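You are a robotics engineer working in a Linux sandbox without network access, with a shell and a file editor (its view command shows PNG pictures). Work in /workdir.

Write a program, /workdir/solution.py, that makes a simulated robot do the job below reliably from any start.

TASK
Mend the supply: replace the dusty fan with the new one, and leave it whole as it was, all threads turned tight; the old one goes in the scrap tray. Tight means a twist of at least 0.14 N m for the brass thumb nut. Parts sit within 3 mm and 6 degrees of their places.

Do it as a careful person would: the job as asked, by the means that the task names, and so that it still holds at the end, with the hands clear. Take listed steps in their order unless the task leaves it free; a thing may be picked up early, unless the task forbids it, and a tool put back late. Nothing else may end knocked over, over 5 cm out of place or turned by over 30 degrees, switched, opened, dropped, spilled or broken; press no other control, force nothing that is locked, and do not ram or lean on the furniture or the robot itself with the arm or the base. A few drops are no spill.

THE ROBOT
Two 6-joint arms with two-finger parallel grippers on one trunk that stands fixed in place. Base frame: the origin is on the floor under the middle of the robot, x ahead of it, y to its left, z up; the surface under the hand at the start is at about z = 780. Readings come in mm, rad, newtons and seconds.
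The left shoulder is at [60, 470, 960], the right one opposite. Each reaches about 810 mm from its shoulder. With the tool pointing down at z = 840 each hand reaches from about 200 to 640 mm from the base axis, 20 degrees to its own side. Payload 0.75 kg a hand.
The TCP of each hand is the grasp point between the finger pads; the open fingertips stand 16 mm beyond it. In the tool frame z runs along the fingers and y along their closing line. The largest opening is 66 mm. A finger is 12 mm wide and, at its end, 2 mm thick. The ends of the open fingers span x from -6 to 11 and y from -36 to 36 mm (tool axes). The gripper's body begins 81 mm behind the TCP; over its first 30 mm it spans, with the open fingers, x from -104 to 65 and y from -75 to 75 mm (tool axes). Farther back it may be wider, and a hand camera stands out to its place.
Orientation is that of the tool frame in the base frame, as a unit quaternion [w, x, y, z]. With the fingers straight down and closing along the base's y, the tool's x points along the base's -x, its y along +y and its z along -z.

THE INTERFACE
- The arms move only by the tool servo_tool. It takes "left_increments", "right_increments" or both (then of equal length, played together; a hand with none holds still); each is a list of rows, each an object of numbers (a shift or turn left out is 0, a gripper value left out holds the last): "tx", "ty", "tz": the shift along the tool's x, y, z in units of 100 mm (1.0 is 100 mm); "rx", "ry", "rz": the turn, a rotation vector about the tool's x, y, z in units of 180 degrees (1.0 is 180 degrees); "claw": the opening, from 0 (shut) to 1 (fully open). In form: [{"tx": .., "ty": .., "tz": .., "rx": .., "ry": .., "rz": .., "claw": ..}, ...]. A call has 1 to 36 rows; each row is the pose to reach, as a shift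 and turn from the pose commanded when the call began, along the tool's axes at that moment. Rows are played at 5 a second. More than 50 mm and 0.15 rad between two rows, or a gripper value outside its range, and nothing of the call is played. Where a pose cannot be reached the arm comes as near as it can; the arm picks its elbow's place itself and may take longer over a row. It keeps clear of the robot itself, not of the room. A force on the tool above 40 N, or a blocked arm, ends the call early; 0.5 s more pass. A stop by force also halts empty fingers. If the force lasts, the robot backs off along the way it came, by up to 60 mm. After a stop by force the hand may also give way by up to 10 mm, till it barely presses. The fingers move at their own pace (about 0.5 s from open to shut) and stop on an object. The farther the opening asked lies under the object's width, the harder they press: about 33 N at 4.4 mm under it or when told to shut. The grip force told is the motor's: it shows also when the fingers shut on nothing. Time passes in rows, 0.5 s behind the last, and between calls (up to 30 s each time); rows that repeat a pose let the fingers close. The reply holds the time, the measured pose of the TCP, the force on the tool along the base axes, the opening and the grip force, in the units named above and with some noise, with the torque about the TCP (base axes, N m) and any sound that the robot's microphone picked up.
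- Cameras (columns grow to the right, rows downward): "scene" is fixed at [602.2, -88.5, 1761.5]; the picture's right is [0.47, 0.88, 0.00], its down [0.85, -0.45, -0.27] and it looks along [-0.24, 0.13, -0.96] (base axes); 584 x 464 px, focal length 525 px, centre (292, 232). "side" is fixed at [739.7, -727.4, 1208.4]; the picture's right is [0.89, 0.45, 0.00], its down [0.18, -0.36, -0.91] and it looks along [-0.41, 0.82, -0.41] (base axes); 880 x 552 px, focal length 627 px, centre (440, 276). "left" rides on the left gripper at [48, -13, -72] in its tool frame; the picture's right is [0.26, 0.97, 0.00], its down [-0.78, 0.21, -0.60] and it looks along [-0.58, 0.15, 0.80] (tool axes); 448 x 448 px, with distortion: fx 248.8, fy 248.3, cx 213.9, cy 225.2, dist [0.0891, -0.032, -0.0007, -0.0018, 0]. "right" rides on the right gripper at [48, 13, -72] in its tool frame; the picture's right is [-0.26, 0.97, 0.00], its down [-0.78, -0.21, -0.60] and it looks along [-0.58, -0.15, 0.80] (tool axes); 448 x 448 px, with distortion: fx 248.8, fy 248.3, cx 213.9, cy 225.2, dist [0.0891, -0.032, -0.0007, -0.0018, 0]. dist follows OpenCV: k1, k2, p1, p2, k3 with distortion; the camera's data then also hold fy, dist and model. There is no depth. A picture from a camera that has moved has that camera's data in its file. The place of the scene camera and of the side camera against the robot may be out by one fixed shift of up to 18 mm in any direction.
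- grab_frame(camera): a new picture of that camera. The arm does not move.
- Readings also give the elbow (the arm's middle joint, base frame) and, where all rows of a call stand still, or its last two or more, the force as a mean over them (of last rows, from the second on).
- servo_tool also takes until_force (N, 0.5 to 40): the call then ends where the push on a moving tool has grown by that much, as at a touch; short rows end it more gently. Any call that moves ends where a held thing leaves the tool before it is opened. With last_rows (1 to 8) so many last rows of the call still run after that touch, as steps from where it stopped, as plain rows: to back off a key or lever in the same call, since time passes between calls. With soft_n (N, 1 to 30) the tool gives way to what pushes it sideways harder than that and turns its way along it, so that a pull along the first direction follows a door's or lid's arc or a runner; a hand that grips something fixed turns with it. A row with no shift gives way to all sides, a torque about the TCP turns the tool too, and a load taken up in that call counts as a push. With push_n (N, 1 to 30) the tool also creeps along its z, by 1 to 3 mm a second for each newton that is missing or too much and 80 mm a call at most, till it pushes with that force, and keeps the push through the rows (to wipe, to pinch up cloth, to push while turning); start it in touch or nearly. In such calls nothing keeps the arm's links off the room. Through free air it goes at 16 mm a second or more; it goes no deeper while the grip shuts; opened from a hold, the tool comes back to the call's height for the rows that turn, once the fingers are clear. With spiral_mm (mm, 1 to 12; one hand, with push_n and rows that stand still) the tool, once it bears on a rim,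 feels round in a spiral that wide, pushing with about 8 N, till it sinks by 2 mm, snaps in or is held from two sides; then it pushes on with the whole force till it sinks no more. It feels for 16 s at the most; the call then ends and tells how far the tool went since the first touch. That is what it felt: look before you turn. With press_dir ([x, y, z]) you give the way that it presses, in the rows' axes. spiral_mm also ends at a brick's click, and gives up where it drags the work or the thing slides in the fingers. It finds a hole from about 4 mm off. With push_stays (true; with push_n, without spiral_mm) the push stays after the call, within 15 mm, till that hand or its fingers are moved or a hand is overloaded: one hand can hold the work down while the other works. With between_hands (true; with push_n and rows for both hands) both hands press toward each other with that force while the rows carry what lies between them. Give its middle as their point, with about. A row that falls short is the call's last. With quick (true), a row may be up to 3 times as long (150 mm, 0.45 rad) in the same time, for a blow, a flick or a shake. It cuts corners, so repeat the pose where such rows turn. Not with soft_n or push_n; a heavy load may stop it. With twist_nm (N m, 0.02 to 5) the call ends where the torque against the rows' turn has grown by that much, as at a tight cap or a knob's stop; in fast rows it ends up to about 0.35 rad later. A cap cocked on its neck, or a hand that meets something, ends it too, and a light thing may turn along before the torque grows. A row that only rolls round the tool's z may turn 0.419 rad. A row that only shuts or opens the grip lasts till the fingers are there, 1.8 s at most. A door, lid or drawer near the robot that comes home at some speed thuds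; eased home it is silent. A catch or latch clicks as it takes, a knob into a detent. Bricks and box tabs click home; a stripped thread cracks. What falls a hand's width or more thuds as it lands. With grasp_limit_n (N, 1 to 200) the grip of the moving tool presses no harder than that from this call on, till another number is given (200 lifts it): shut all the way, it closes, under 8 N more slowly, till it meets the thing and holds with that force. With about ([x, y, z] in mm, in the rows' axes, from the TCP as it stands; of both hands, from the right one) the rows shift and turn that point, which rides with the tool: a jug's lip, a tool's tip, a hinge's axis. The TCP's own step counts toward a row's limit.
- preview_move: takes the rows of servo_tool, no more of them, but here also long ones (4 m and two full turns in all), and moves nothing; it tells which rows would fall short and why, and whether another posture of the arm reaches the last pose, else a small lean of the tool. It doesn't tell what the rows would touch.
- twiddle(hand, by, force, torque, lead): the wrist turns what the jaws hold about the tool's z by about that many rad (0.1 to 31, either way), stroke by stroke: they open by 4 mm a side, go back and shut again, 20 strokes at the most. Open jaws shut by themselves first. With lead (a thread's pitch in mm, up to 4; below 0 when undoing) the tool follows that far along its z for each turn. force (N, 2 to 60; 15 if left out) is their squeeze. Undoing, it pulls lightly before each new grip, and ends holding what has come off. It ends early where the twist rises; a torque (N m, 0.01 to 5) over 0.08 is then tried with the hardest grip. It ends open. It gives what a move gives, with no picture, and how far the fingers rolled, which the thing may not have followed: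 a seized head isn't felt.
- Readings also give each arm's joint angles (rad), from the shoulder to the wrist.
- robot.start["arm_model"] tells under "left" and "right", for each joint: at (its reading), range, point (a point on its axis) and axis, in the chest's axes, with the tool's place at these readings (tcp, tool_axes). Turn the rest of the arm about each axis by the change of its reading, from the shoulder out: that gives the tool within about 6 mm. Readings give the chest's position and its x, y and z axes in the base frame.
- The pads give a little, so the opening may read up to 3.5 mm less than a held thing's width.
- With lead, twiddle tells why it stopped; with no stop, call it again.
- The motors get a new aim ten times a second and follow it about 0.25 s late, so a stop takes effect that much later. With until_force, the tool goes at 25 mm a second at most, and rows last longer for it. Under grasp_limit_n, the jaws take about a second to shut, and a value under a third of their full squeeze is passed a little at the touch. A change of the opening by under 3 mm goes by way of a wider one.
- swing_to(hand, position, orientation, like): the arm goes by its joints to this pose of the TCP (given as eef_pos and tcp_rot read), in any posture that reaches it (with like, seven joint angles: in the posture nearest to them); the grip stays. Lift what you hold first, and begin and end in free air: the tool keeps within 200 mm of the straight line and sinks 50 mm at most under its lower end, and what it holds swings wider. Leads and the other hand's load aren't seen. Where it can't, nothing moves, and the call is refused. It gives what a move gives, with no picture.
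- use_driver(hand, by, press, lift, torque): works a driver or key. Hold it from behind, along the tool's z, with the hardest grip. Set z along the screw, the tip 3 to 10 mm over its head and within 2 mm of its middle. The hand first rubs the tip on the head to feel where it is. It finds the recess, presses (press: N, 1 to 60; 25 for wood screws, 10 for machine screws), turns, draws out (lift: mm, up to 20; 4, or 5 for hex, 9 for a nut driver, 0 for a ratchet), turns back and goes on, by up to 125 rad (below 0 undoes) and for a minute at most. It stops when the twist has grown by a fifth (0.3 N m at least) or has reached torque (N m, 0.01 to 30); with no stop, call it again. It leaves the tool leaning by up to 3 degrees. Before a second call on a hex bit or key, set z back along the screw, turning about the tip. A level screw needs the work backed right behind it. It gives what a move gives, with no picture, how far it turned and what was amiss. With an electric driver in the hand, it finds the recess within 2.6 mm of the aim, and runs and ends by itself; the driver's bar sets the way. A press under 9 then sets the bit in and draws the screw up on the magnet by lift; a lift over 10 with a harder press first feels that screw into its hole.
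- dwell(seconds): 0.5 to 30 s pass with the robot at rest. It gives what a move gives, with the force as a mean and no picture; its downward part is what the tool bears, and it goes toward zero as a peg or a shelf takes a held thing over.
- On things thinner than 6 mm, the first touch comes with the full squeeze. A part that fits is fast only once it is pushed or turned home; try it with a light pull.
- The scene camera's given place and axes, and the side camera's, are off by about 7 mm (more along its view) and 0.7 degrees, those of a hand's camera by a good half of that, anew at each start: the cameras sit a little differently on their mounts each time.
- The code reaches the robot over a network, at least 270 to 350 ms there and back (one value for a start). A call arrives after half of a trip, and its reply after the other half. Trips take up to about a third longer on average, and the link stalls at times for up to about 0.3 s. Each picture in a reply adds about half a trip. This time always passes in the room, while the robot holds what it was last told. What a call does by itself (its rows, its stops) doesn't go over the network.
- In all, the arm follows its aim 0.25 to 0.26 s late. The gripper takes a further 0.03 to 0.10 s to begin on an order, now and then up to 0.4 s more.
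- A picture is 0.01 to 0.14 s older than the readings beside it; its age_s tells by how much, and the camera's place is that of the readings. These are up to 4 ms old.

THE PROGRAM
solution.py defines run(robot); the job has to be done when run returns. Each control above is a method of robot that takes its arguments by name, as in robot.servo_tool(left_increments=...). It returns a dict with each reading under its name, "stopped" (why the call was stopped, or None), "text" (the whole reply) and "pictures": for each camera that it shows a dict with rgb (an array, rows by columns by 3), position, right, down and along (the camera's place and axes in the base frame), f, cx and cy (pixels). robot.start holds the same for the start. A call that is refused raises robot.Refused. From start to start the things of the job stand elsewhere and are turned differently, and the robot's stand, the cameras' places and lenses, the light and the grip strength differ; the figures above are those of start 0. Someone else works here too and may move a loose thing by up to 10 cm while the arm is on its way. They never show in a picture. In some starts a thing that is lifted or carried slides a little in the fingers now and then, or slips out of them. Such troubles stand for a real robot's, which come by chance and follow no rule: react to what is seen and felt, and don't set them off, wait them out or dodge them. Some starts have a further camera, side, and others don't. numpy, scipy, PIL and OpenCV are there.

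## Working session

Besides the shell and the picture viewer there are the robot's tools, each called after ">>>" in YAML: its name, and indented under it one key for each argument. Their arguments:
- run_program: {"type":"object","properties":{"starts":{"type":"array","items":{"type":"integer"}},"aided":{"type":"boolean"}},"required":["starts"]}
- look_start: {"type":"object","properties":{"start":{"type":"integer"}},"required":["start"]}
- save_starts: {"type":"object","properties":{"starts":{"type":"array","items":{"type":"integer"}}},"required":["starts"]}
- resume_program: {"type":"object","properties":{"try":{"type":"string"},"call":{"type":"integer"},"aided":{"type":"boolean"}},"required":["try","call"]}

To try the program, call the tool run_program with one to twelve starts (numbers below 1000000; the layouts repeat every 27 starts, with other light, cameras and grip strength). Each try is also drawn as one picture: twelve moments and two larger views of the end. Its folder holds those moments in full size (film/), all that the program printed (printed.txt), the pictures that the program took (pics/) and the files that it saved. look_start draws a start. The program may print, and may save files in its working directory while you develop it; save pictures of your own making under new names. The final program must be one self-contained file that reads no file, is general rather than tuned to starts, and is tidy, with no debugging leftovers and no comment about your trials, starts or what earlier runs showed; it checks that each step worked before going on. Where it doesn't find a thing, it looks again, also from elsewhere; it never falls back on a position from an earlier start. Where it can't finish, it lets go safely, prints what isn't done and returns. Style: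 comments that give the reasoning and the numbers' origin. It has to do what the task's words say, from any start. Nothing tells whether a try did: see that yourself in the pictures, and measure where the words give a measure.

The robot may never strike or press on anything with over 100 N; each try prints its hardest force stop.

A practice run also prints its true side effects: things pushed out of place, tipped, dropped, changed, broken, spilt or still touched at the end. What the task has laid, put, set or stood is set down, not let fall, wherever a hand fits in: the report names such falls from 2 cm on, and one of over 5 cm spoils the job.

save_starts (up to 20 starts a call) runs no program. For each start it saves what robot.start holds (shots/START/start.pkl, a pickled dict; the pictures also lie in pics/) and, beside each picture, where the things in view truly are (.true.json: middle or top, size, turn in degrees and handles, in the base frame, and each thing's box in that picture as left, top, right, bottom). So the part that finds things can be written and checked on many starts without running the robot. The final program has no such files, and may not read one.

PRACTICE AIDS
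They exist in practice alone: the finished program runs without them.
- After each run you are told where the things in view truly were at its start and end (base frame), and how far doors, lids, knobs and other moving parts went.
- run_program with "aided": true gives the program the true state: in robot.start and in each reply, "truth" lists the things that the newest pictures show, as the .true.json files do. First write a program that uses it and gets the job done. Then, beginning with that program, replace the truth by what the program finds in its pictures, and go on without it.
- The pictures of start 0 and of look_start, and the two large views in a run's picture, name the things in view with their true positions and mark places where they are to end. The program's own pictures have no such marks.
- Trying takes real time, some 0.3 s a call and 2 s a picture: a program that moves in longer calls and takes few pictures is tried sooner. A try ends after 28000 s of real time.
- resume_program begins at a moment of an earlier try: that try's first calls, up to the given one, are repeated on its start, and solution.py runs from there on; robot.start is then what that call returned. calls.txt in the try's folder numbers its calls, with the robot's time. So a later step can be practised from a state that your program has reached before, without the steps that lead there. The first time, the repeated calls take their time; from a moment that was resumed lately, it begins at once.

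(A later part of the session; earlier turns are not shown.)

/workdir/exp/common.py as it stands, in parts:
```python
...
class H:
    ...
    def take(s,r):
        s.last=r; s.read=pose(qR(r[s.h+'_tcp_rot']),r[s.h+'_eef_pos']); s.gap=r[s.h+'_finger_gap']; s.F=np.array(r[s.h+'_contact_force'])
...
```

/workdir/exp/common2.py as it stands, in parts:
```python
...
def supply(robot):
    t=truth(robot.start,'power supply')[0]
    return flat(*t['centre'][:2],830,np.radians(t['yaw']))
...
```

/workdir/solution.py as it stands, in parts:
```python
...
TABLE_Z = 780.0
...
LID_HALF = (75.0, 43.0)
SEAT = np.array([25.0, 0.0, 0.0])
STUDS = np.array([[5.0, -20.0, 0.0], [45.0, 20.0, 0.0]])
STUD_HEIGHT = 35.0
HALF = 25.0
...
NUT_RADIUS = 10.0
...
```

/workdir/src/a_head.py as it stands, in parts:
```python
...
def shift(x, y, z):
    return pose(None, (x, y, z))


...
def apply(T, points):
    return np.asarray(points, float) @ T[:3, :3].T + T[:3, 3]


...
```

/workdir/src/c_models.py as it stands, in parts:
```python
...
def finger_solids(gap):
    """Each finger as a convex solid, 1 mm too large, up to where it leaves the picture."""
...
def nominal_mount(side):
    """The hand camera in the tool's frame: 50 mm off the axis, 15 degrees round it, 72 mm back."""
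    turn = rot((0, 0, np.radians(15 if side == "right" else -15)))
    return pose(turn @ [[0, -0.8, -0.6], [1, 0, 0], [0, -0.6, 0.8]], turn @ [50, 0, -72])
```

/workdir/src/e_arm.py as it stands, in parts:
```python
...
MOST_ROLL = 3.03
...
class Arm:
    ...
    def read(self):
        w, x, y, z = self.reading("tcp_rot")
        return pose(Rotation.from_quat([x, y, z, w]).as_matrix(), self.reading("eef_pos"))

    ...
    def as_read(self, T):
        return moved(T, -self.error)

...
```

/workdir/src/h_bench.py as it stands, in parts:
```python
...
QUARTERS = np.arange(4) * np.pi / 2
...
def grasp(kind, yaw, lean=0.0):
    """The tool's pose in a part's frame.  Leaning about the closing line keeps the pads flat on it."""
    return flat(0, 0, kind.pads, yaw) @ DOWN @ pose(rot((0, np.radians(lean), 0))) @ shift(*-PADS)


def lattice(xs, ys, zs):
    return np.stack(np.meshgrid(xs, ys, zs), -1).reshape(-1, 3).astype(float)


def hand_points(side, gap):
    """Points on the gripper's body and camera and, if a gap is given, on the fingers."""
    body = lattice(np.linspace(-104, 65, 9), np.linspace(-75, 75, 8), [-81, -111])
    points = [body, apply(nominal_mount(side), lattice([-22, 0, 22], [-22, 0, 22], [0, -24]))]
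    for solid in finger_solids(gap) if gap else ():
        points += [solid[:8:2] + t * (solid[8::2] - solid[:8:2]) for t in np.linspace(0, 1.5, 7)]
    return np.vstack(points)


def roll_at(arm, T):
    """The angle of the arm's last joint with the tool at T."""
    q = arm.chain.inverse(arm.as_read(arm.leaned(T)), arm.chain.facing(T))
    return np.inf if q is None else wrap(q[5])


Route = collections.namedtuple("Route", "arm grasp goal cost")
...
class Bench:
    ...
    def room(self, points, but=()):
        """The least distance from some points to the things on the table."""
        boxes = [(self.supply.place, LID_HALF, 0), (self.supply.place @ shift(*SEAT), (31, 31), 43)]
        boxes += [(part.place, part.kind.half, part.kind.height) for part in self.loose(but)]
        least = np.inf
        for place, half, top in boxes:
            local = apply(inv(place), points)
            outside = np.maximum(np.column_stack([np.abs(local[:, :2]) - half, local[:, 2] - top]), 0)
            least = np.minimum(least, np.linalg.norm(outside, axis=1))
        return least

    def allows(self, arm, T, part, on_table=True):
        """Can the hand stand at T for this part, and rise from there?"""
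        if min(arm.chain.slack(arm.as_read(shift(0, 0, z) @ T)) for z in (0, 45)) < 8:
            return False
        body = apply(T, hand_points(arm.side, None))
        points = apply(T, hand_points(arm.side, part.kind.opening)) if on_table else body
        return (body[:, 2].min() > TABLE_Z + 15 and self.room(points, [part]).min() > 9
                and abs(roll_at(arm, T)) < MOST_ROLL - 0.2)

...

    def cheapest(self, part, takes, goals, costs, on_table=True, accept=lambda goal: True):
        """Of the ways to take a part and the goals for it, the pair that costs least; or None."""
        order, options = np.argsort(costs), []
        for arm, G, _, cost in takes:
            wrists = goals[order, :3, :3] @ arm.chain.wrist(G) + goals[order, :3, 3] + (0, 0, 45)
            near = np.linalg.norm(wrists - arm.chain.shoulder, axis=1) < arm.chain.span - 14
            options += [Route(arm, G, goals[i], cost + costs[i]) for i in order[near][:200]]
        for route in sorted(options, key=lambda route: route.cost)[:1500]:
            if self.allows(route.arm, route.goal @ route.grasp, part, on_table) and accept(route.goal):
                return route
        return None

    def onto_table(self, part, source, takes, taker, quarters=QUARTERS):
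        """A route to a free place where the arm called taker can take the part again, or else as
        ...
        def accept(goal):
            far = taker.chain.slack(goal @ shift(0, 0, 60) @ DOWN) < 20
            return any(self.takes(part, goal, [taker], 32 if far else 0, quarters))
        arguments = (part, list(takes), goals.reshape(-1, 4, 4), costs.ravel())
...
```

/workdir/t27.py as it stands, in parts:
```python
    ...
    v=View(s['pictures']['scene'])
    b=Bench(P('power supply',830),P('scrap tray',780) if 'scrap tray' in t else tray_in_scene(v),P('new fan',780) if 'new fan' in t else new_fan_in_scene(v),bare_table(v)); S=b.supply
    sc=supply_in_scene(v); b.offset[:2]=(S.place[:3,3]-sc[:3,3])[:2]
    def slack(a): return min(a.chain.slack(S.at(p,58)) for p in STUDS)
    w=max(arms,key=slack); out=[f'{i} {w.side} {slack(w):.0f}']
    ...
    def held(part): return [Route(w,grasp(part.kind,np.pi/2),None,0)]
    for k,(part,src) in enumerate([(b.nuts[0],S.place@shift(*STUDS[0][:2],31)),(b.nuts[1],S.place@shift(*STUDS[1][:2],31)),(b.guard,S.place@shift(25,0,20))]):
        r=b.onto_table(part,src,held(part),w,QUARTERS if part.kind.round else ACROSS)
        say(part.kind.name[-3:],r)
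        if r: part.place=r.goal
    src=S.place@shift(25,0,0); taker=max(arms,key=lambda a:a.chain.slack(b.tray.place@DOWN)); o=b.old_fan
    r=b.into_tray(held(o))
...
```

View /workdir/v/m.png

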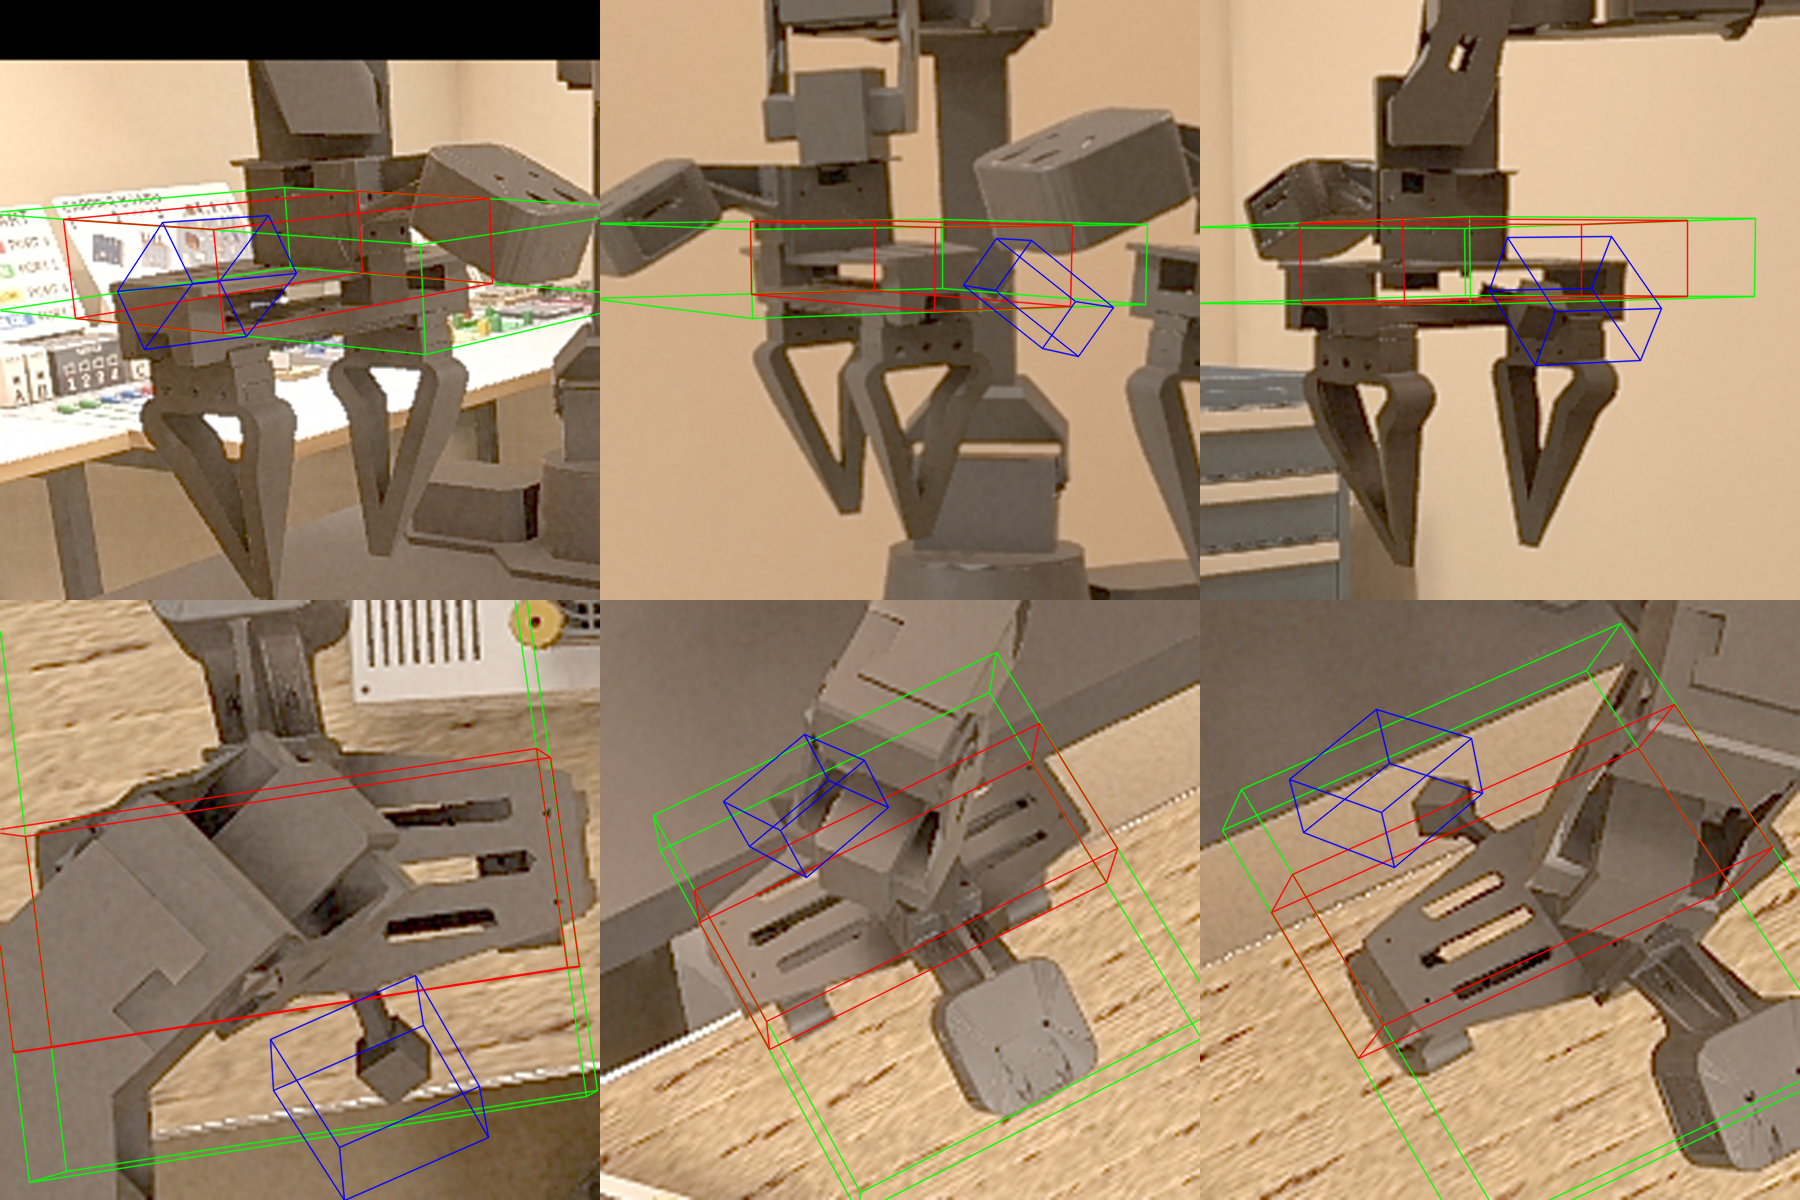

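```bash
cd /workdir; python3 - <<'E'
s=open('src/h_bench.py').read()
old=s[s.index("    body = lattice(np.linspace(-104"):s.index("    return np.vstack(points)")]
new='''    rail = lattice(np.linspace(-30, 30, 5), np.linspace(-75, 75, 9), [-74, -111])
    housing = lattice(np.linspace(-104, -45, 4), [-25, 0, 25], [-86, -111])
    points = [rail, housing, apply(nominal_mount(side), lattice([-12, 12], [-12, 12], [2, -20]))]
    for solid in finger_solids(gap) if gap else ():
        points += [solid[:8:2] + t * (solid[8::2] - solid[:8:2]) for t in np.linspace(0, 1.2, 7)]
'''
s=s.replace(old,new); open('src/h_bench.py','w').write(s)
s=open('t27.py').read()
s=s.replace("; S=b.supply\n","""; S=b.supply
    free=(MAP_X<480)&(np.abs(MAP_Y)<300)&(MAP_X>MAP_X[b.bare>0].min()); b.bare=np.maximum(b.bare,free*np.minimum(MAP_X-MAP_X[b.bare>0].min(),MAP_Y+300))
""")
open('t27.py','w').write(s)
E
python3 t27.py | cut -c1-220; python3 t27.py 7 | cut -c1-200
```

```text
0 right 75 nut:r0>[250, -144] nut:r0>[310, -194] ard:r0>[470, -114] TRAY:r0>[492, -252] new:l0>[280, 36]  SEAT:r0>[351, -72] [True, True, True] 1.0
1 right -0 nut:r0>[509, -146] nut:r0>[549, -216] ard:r0>[519, -306] TRAY:r0>[369, -222] new:l0>[329, 14]  SEAT:r0>[434, -62] [True, True, True] 1.1
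2 left 53 nut:l0>[331, 165] nut:l0>[351, 245] ard:l0>[461, 295] old:l0>[361, -5] TRAY:r16>[513, -25] new:l20>[561, 245]  SEAT:l0>[433, 121] [True, True, True] 1.1
3 left -10 nut:l0>[386, 168] nut:l0>[436, 228] ard:l0>[526, 258] old:l0>[376, -22] TRAY:r0>[549, -157] new:l28>[596, 338]  SEAT:l0>[455, 83] [True, True, True] 1.1
4 right 38 nut:r0>[314, -138] nut:r0>[384, -168] ard:r0>[474, -198] old:r0>[314, -228] TRAY:r20>[569, -55] new:l8>[314, 52]  SEAT:r0>[382, -39] [True, True, True] 1.1
5 right -2 nut:r0>[328, -130] nut:r0>[318, -210] ard:r0>[318, -40] TRAY:r0>[488, -216] new:l0>[328, 40]  SEAT:r0>[438, -53] [True, True, True] 0.9
6 left 47 nut:l0>[316, 220] nut:l0>[366, 300] ard:l0>[436, 360] old:l0>[326, -50] TRAY:r0>[541, -140] SEAT:l0>[391, 71] [True, True, True] 1.0
7 left 7 nut:l0>[320, 135] nut:l0>[450, 225] ard:l0>[350, 225] old:l0>[300, 25] TRAY:r0>[515, -147] new:NONE [541.  27.]2.0 [True, True, True] 1.0
8 right 27 nut:r0>[351, -162] nut:r0>[351, -242] ard:r0>[381, -332] TRAY:r0>[504, -255] new:l0>[361, -12]  SEAT:r0>[467, -93] [True, True, True] 1.0
9 left 55 nut:l0>[312, 142] nut:l0>[542, 222] ard:l0>[322, 242] old:l0>[362, -18] TRAY:r0>[405, -165] new:r20>[332, -8]  SEAT:l0>[417, 108] [True, True, True] 1.2
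10 right 47 nut:r0>[259, -128] nut:r0>[499, -138] ard:r0>[549, -218] TRAY:r0>[375, -220] new:l0>[269, 52]  SEAT:r0>[337, -25] [True, True, True] 1.2
11 right 61 nut:r0>[246, -132] nut:r0>[526, -172] ard:r0>[546, -262] TRAY:r0>[376, -247] new:l12>[266, 38]  SEAT:r0>[407, -87] [True, True, True] 1.0
12 left 27 nut:l0>[352, 153] nut:l0>[272, 133] ard:l0>[402, 233] old:l0>[292, 3] TRAY:r0>[425, -257] new:r0>[302, -27]  SEAT:l0>[420, 65] [True, True, True] 1.5
13 right 93 nut:r0>[274, -176] nut:r0>[374, -186] ard:r0>[454, -236] old:r0>[334, -256] TRAY:r4>[512, -79] new:l0>[274, 54]  SEAT:r0>[317, -68] [True, True, True] 1.4
14 right 8 nut:r0>[264, -130] nut:r0>[504, -140] ard:r0>[554, -220] TRAY:r0>[390, -239] new:l0>[274, 20]  SEAT:r0>[431, -33] [True, True, True] 1.4
15 right 29 nut:r0>[502, -158] nut:r0>[262, -138] ard:r0>[412, -418] TRAY:r0>[355, -258] new:l0>[272, 42]  SEAT:r0>[406, -61] [True, True, True] 1.4
16 left 44 nut:l0>[424, 176] nut:l0>[304, 136] ard:l0>[514, 206] old:l0>[284, 36] TRAY:r0>[494, -187] new:r24>[304, -24]  SEAT:l0>[416, 64] [True, True, True] 1.5
17 right 37 nut:r0>[346, -135] nut:r0>[556, -225] ard:r0>[576, -315] TRAY:r0>[429, -316] new:l4>[386, -25]  SEAT:r0>[480, -137] [True, True, True] 1.2
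18 right 106 nut:r0>[507, -218] nut:r0>[567, -268] ard:r0>[217, -138] TRAY:r0>[393, -346] new:r16>[407, -38]  SEAT:r0>[400, -167] [True, True, True] 1.2
19 right 51 nut:r0>[348, -167] nut:r0>[528, -217] ard:r0>[398, -257] old:r0>[498, -317] TRAY:r36>[655, -82] new:l0>[358, 3]  SEAT:r0>[454, -128] [True, True, True] 2.3
20 right 53 nut:r0>[265, -130] nut:r0>[355, -150] ard:r0>[425, -210] old:r0>[295, -190] TRAY:l32>[511, 58] SEAT:r4>[322, -24] [True, True, True] 2.2
21 left 33 nut:l0>[327, 138] nut:l0>[247, 128] ard:l0>[337, 238] old:l0>[297, -42] TRAY:r0>[421, -167] SEAT:l0>[393, 49] [True, True, True] 1.4
22 right 68 nut:r0>[269, -132] nut:r0>[379, -162] ard:r0>[309, -222] old:r0>[479, -162] TRAY:r16>[497, -9] new:l4>[269, 88]  SEAT:r4>[354, -47] [True, True, True] 1.4
23 right 12 nut:r0>[271, -137] nut:r0>[291, -207] ard:r0>[381, -337] TRAY:r0>[436, -190] new:l0>[271, 43]  SEAT:r0>[383, -22] [True, True, True] 1.5
24 right 116 nut:r0>[352, -166] nut:r0>[422, -326] ard:r0>[512, -366] old:r0>[372, -66] TRAY:r8>[612, -225] new:r28>[402, -36]  SEAT:r0>[450, -211] [True, True, True] 1.7
25 left 15 nut:l0>[426, 185] nut:l0>[356, 145] ard:l0>[476, 265] old:l0>[256, 45] TRAY:r0>[357, -90] new:l16>[586, 295]  SEAT:l0>[463, 77] [True, True, True] 1.5
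26 left 13 nut:l0>[320, 131] nut:l0>[240, 131] ard:l0>[300, 221] old:l0>[310, 1] TRAY:r0>[482, -126] new:l0>[470, 251]  SEAT:l0>[441, 72] [True, True, True] 1.5
7 left 7 nut:l0>[320, 135] nut:l0>[450, 225] ard:l0>[350, 225] old:l0>[300, 25] TRAY:r0>[515, -147] new:NONE [541.  27.]2.0 [True, True, True] 1.4
supply [433.  80.] -95.0 fan [541.  27.] 2.0 tray [ 515. -147.]
left 0 -48:s51,r0,z15,q1.6 -44:s45,r0,z22,q1.5 -40:s38,r0,z28,q1.3 -36:s31,r0,z35,q1.2 -32:s23,r0,z41,q1.1 -28:s14,r0,z47,q1.0 -24:s5,r0,z53,q1.0
left 90 24:s6,r1,z55,q2.2 28:s15,r0,z45,q2.1 32:s23,r0,z36,q2.0 36:s31,r0,z26,q1.9 40:s38,r0,z16,q1.8 44:s45,r0,z6,q1.7 48:s50,r0,z-4,q1.6
left 180 24:s7,r0,z55,q-2.2 28:s15,r0,z45,q-2.1 32:s24,r0,z36,q-2.0 36:s32,r0,z26,q-1.9 40:s39,r0,z16,q-1.8 44:s46,r0,z6,q-1.7 48:s51,r0,z-4,q-1.6
left 270 -48:s49,r0,z15,q-1.6 -44:s44,r0,z22,q-1.5 -40:s37,r0,z28,q-1.3 -36:s30,r0,z35,q-1.2 -32:s22,r0,z41,q-1.1 -28:s13,r0,z47,q-1.1 -24:s5,r1,z53,q-1.0
right 0 -48:s15,r0,z15,q1.4 -44:s10,r0,z22,q1.2 -40:s3,r0,z28,q1.1
right 90 -48:s11,r0,z15,q-1.4 -44:s5,r0,z22,q-1.2
right 180 40:s4,r0,z16,q-2.0 44:s10,r0,z6,q-1.9 48:s16,r0,z-4,q-1.8
right 270 44:s6,r0,z6,q1.9 48:s11,r0,z-4,q1.8
```

```bash
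cd /workdir; python3 - <<'E'
s=open('src/h_bench.py').read()
s=s.replace('''        boxes = [(self.supply.place, LID_HALF, 0), (self.supply.place @ shift(*SEAT), (31, 31), 43)]
''','''        lid, nuts = self.supply.place, self.supply.nuts
        boxes = [(lid, LID_HALF, 0), (lid @ shift(*SEAT), HALF, self.supply.height)]
        boxes += [(lid @ shift(*stud), *((NUT_RADIUS, 45) if i in nuts else (4, STUD_HEIGHT)))
                  for i, stud in enumerate(STUDS)]
''')
old=s[s.index("    def allows(self"):s.index("    def cheapest")]
new='''    def clearance(self, arm, T, part, on_table=True):
        """The room (mm) round the hand at T; 0 if it cannot stand there or cannot rise from there."""
        if (min(arm.chain.slack(arm.as_read(shift(0, 0, z) @ T)) for z in (0, 45)) < 8
                or abs(roll_at(arm, T)) > MOST_ROLL - 0.2):
            return 0
        body = apply(T, hand_points(arm.side, None))
        points = apply(T, hand_points(arm.side, part.kind.opening)) if on_table else body
        return min(body[:, 2].min() - TABLE_Z - 6, self.room(points, [part]).min())

    def takes(self, part, place, arms, most_lean, quarters=QUARTERS):
        """The ways to take a part that lies at this place; a degree of lean costs 1."""
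        for arm, lean, yaw in itertools.product(arms, np.arange(-most_lean, most_lean + 1, 4), quarters):
            G = grasp(part.kind, yaw, lean)
            room = self.clearance(arm, place @ G, part)
            if room > 3:
                yield Route(arm, G, None, abs(lean) + abs(roll_at(arm, place @ G)) + 3 * max(14 - room, 0))

'''
s=s.replace(old,new)
s=s.replace("if self.allows(route.arm, route.goal @ route.grasp, part, on_table) and accept(route.goal):","if self.clearance(route.arm, route.goal @ route.grasp, part, on_table) > 9 and accept(route.goal):")
s=s.replace('''            return any(self.takes(part, goal, [taker], 32 if far else 0, quarters))''','''            return any(take.cost < (40 if far else 4) for take in self.takes(part, goal, [taker], 32 * far, quarters))''')
open('src/h_bench.py','w').write(s)
s=open('t27.py').read()
s=s.replace("        r=b.onto_table(part,src,held(part),w,","        S.nuts.discard(k)\n        r=b.onto_table(part,src,held(part),w,").replace("    src=S.place@shift(25,0,0); taker","    S.parts=[]; src=S.place@shift(25,0,0); taker")
open('t27.py','w').write(s)
E
python3 t27.py | cut -c1-220 | sed 's/nut:[^ ]* [^ ]* //g'
```

```text
0 right 75 ard:r0>[470, -114] TRAY:r0>[492, -252] new:l0>[280, 36]  SEAT:r0>[351, -72] [True, True, True] 1.4
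1 right -0 ard:r0>[519, -306] TRAY:r0>[369, -222] new:l0>[329, 14]  SEAT:r0>[434, -62] [True, True, True] 1.4
2 left 53 ard:l0>[461, 295] old:l0>[361, -5] TRAY:r16>[513, -25] new:l20>[561, 245]  SEAT:l0>[433, 121] [True, True, True] 1.5
3 left -10 ard:l0>[526, 258] old:l0>[376, -22] TRAY:r0>[549, -157] new:l28>[596, 338]  SEAT:l0>[455, 83] [True, True, True] 1.7
4 right 38 ard:r0>[484, -208] old:r0>[324, -228] TRAY:r20>[569, -55] new:l8>[314, 52]  SEAT:r0>[382, -39] [True, True, True] 1.7
5 right -2 ard:r0>[318, -40] TRAY:r0>[488, -216] new:l0>[328, 40]  SEAT:r0>[438, -53] [True, True, True] 1.4
6 left 47 ard:l0>[436, 360] old:l0>[326, -50] TRAY:r0>[541, -140] SEAT:l0>[391, 71] [True, True, True] 1.5
7 left 7 ard:l0>[350, 225] old:l0>[300, 25] TRAY:r0>[515, -147] new:l28>[560, 235]  SEAT:l0>[431, 55] [True, True, True] 1.6
8 right 27 ard:r0>[381, -332] TRAY:r0>[504, -255] new:l0>[361, -12]  SEAT:r0>[467, -93] [True, True, True] 1.4
9 left 55 ard:l0>[322, 242] old:l0>[362, -18] TRAY:r0>[405, -165] new:r20>[332, -8]  SEAT:l0>[417, 108] [True, True, True] 1.5
10 right 47 ard:r0>[549, -218] TRAY:r0>[375, -220] new:l0>[269, 52]  SEAT:r0>[337, -25] [True, True, True] 1.5
11 right 61 ard:r0>[546, -262] TRAY:r0>[376, -247] new:l12>[266, 38]  SEAT:r0>[407, -87] [True, True, True] 1.3
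12 left 27 ard:l0>[402, 233] old:l0>[292, 3] TRAY:r0>[425, -257] new:r0>[302, -27]  SEAT:l0>[420, 65] [True, True, True] 1.9
13 right 93 ard:r0>[434, -226] old:r0>[424, -346] TRAY:r4>[512, -79] new:l0>[274, 54]  SEAT:r0>[317, -68] [True, True, True] 1.9
14 right 8 ard:r0>[554, -220] TRAY:r0>[390, -239] new:l0>[274, 20]  SEAT:r0>[431, -33] [True, True, True] 1.6
15 right 29 ard:r0>[412, -418] TRAY:r0>[355, -258] new:l0>[272, 42]  SEAT:r0>[406, -61] [True, True, True] 1.5
16 left 44 ard:l0>[514, 206] old:l0>[284, 36] TRAY:r0>[494, -187] new:r24>[304, -24]  SEAT:l0>[416, 64] [True, True, True] 1.6
17 right 37 ard:r0>[576, -315] TRAY:r0>[429, -316] new:l4>[386, -25]  SEAT:r0>[480, -137] [True, True, True] 1.2
18 right 106 ard:r0>[217, -138] TRAY:r0>[393, -346] new:r16>[407, -38]  SEAT:r0>[400, -167] [True, True, True] 1.2
19 right 51 ard:r0>[398, -257] old:r0>[498, -317] TRAY:r36>[655, -82] new:l0>[358, 3]  SEAT:r0>[454, -128] [True, True, True] 2.4
20 right 53 ard:r0>[425, -210] old:r0>[415, -60] TRAY:r32>[511, 58] SEAT:r4>[322, -24] [True, True, True] 1.3
21 left 33 ard:l0>[337, 238] old:l0>[297, -42] TRAY:r0>[421, -167] SEAT:l0>[393, 49] [True, True, True] 1.7
22 right 68 ard:r0>[309, -222] old:r0>[479, -162] TRAY:r16>[497, -9] new:l4>[269, 88]  SEAT:r4>[354, -47] [True, True, True] 1.5
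23 right 12 ard:r0>[381, -337] TRAY:r0>[436, -190] new:l0>[271, 43]  SEAT:r0>[383, -22] [True, True, True] 1.6
24 right 116 ard:r0>[512, -366] old:r0>[372, -66] TRAY:r8>[612, -225] new:r28>[402, -36]  SEAT:r0>[450, -211] [True, True, True] 2.0
25 left 15 ard:l0>[476, 265] old:l0>[256, 45] TRAY:r0>[357, -90] new:l16>[586, 295]  SEAT:l0>[463, 77] [True, True, True] 1.8
26 left 13 ard:l0>[300, 221] old:l0>[310, 1] TRAY:r0>[482, -126] SEAT:l8>[441, 72] [True, True, True] 1.5
```

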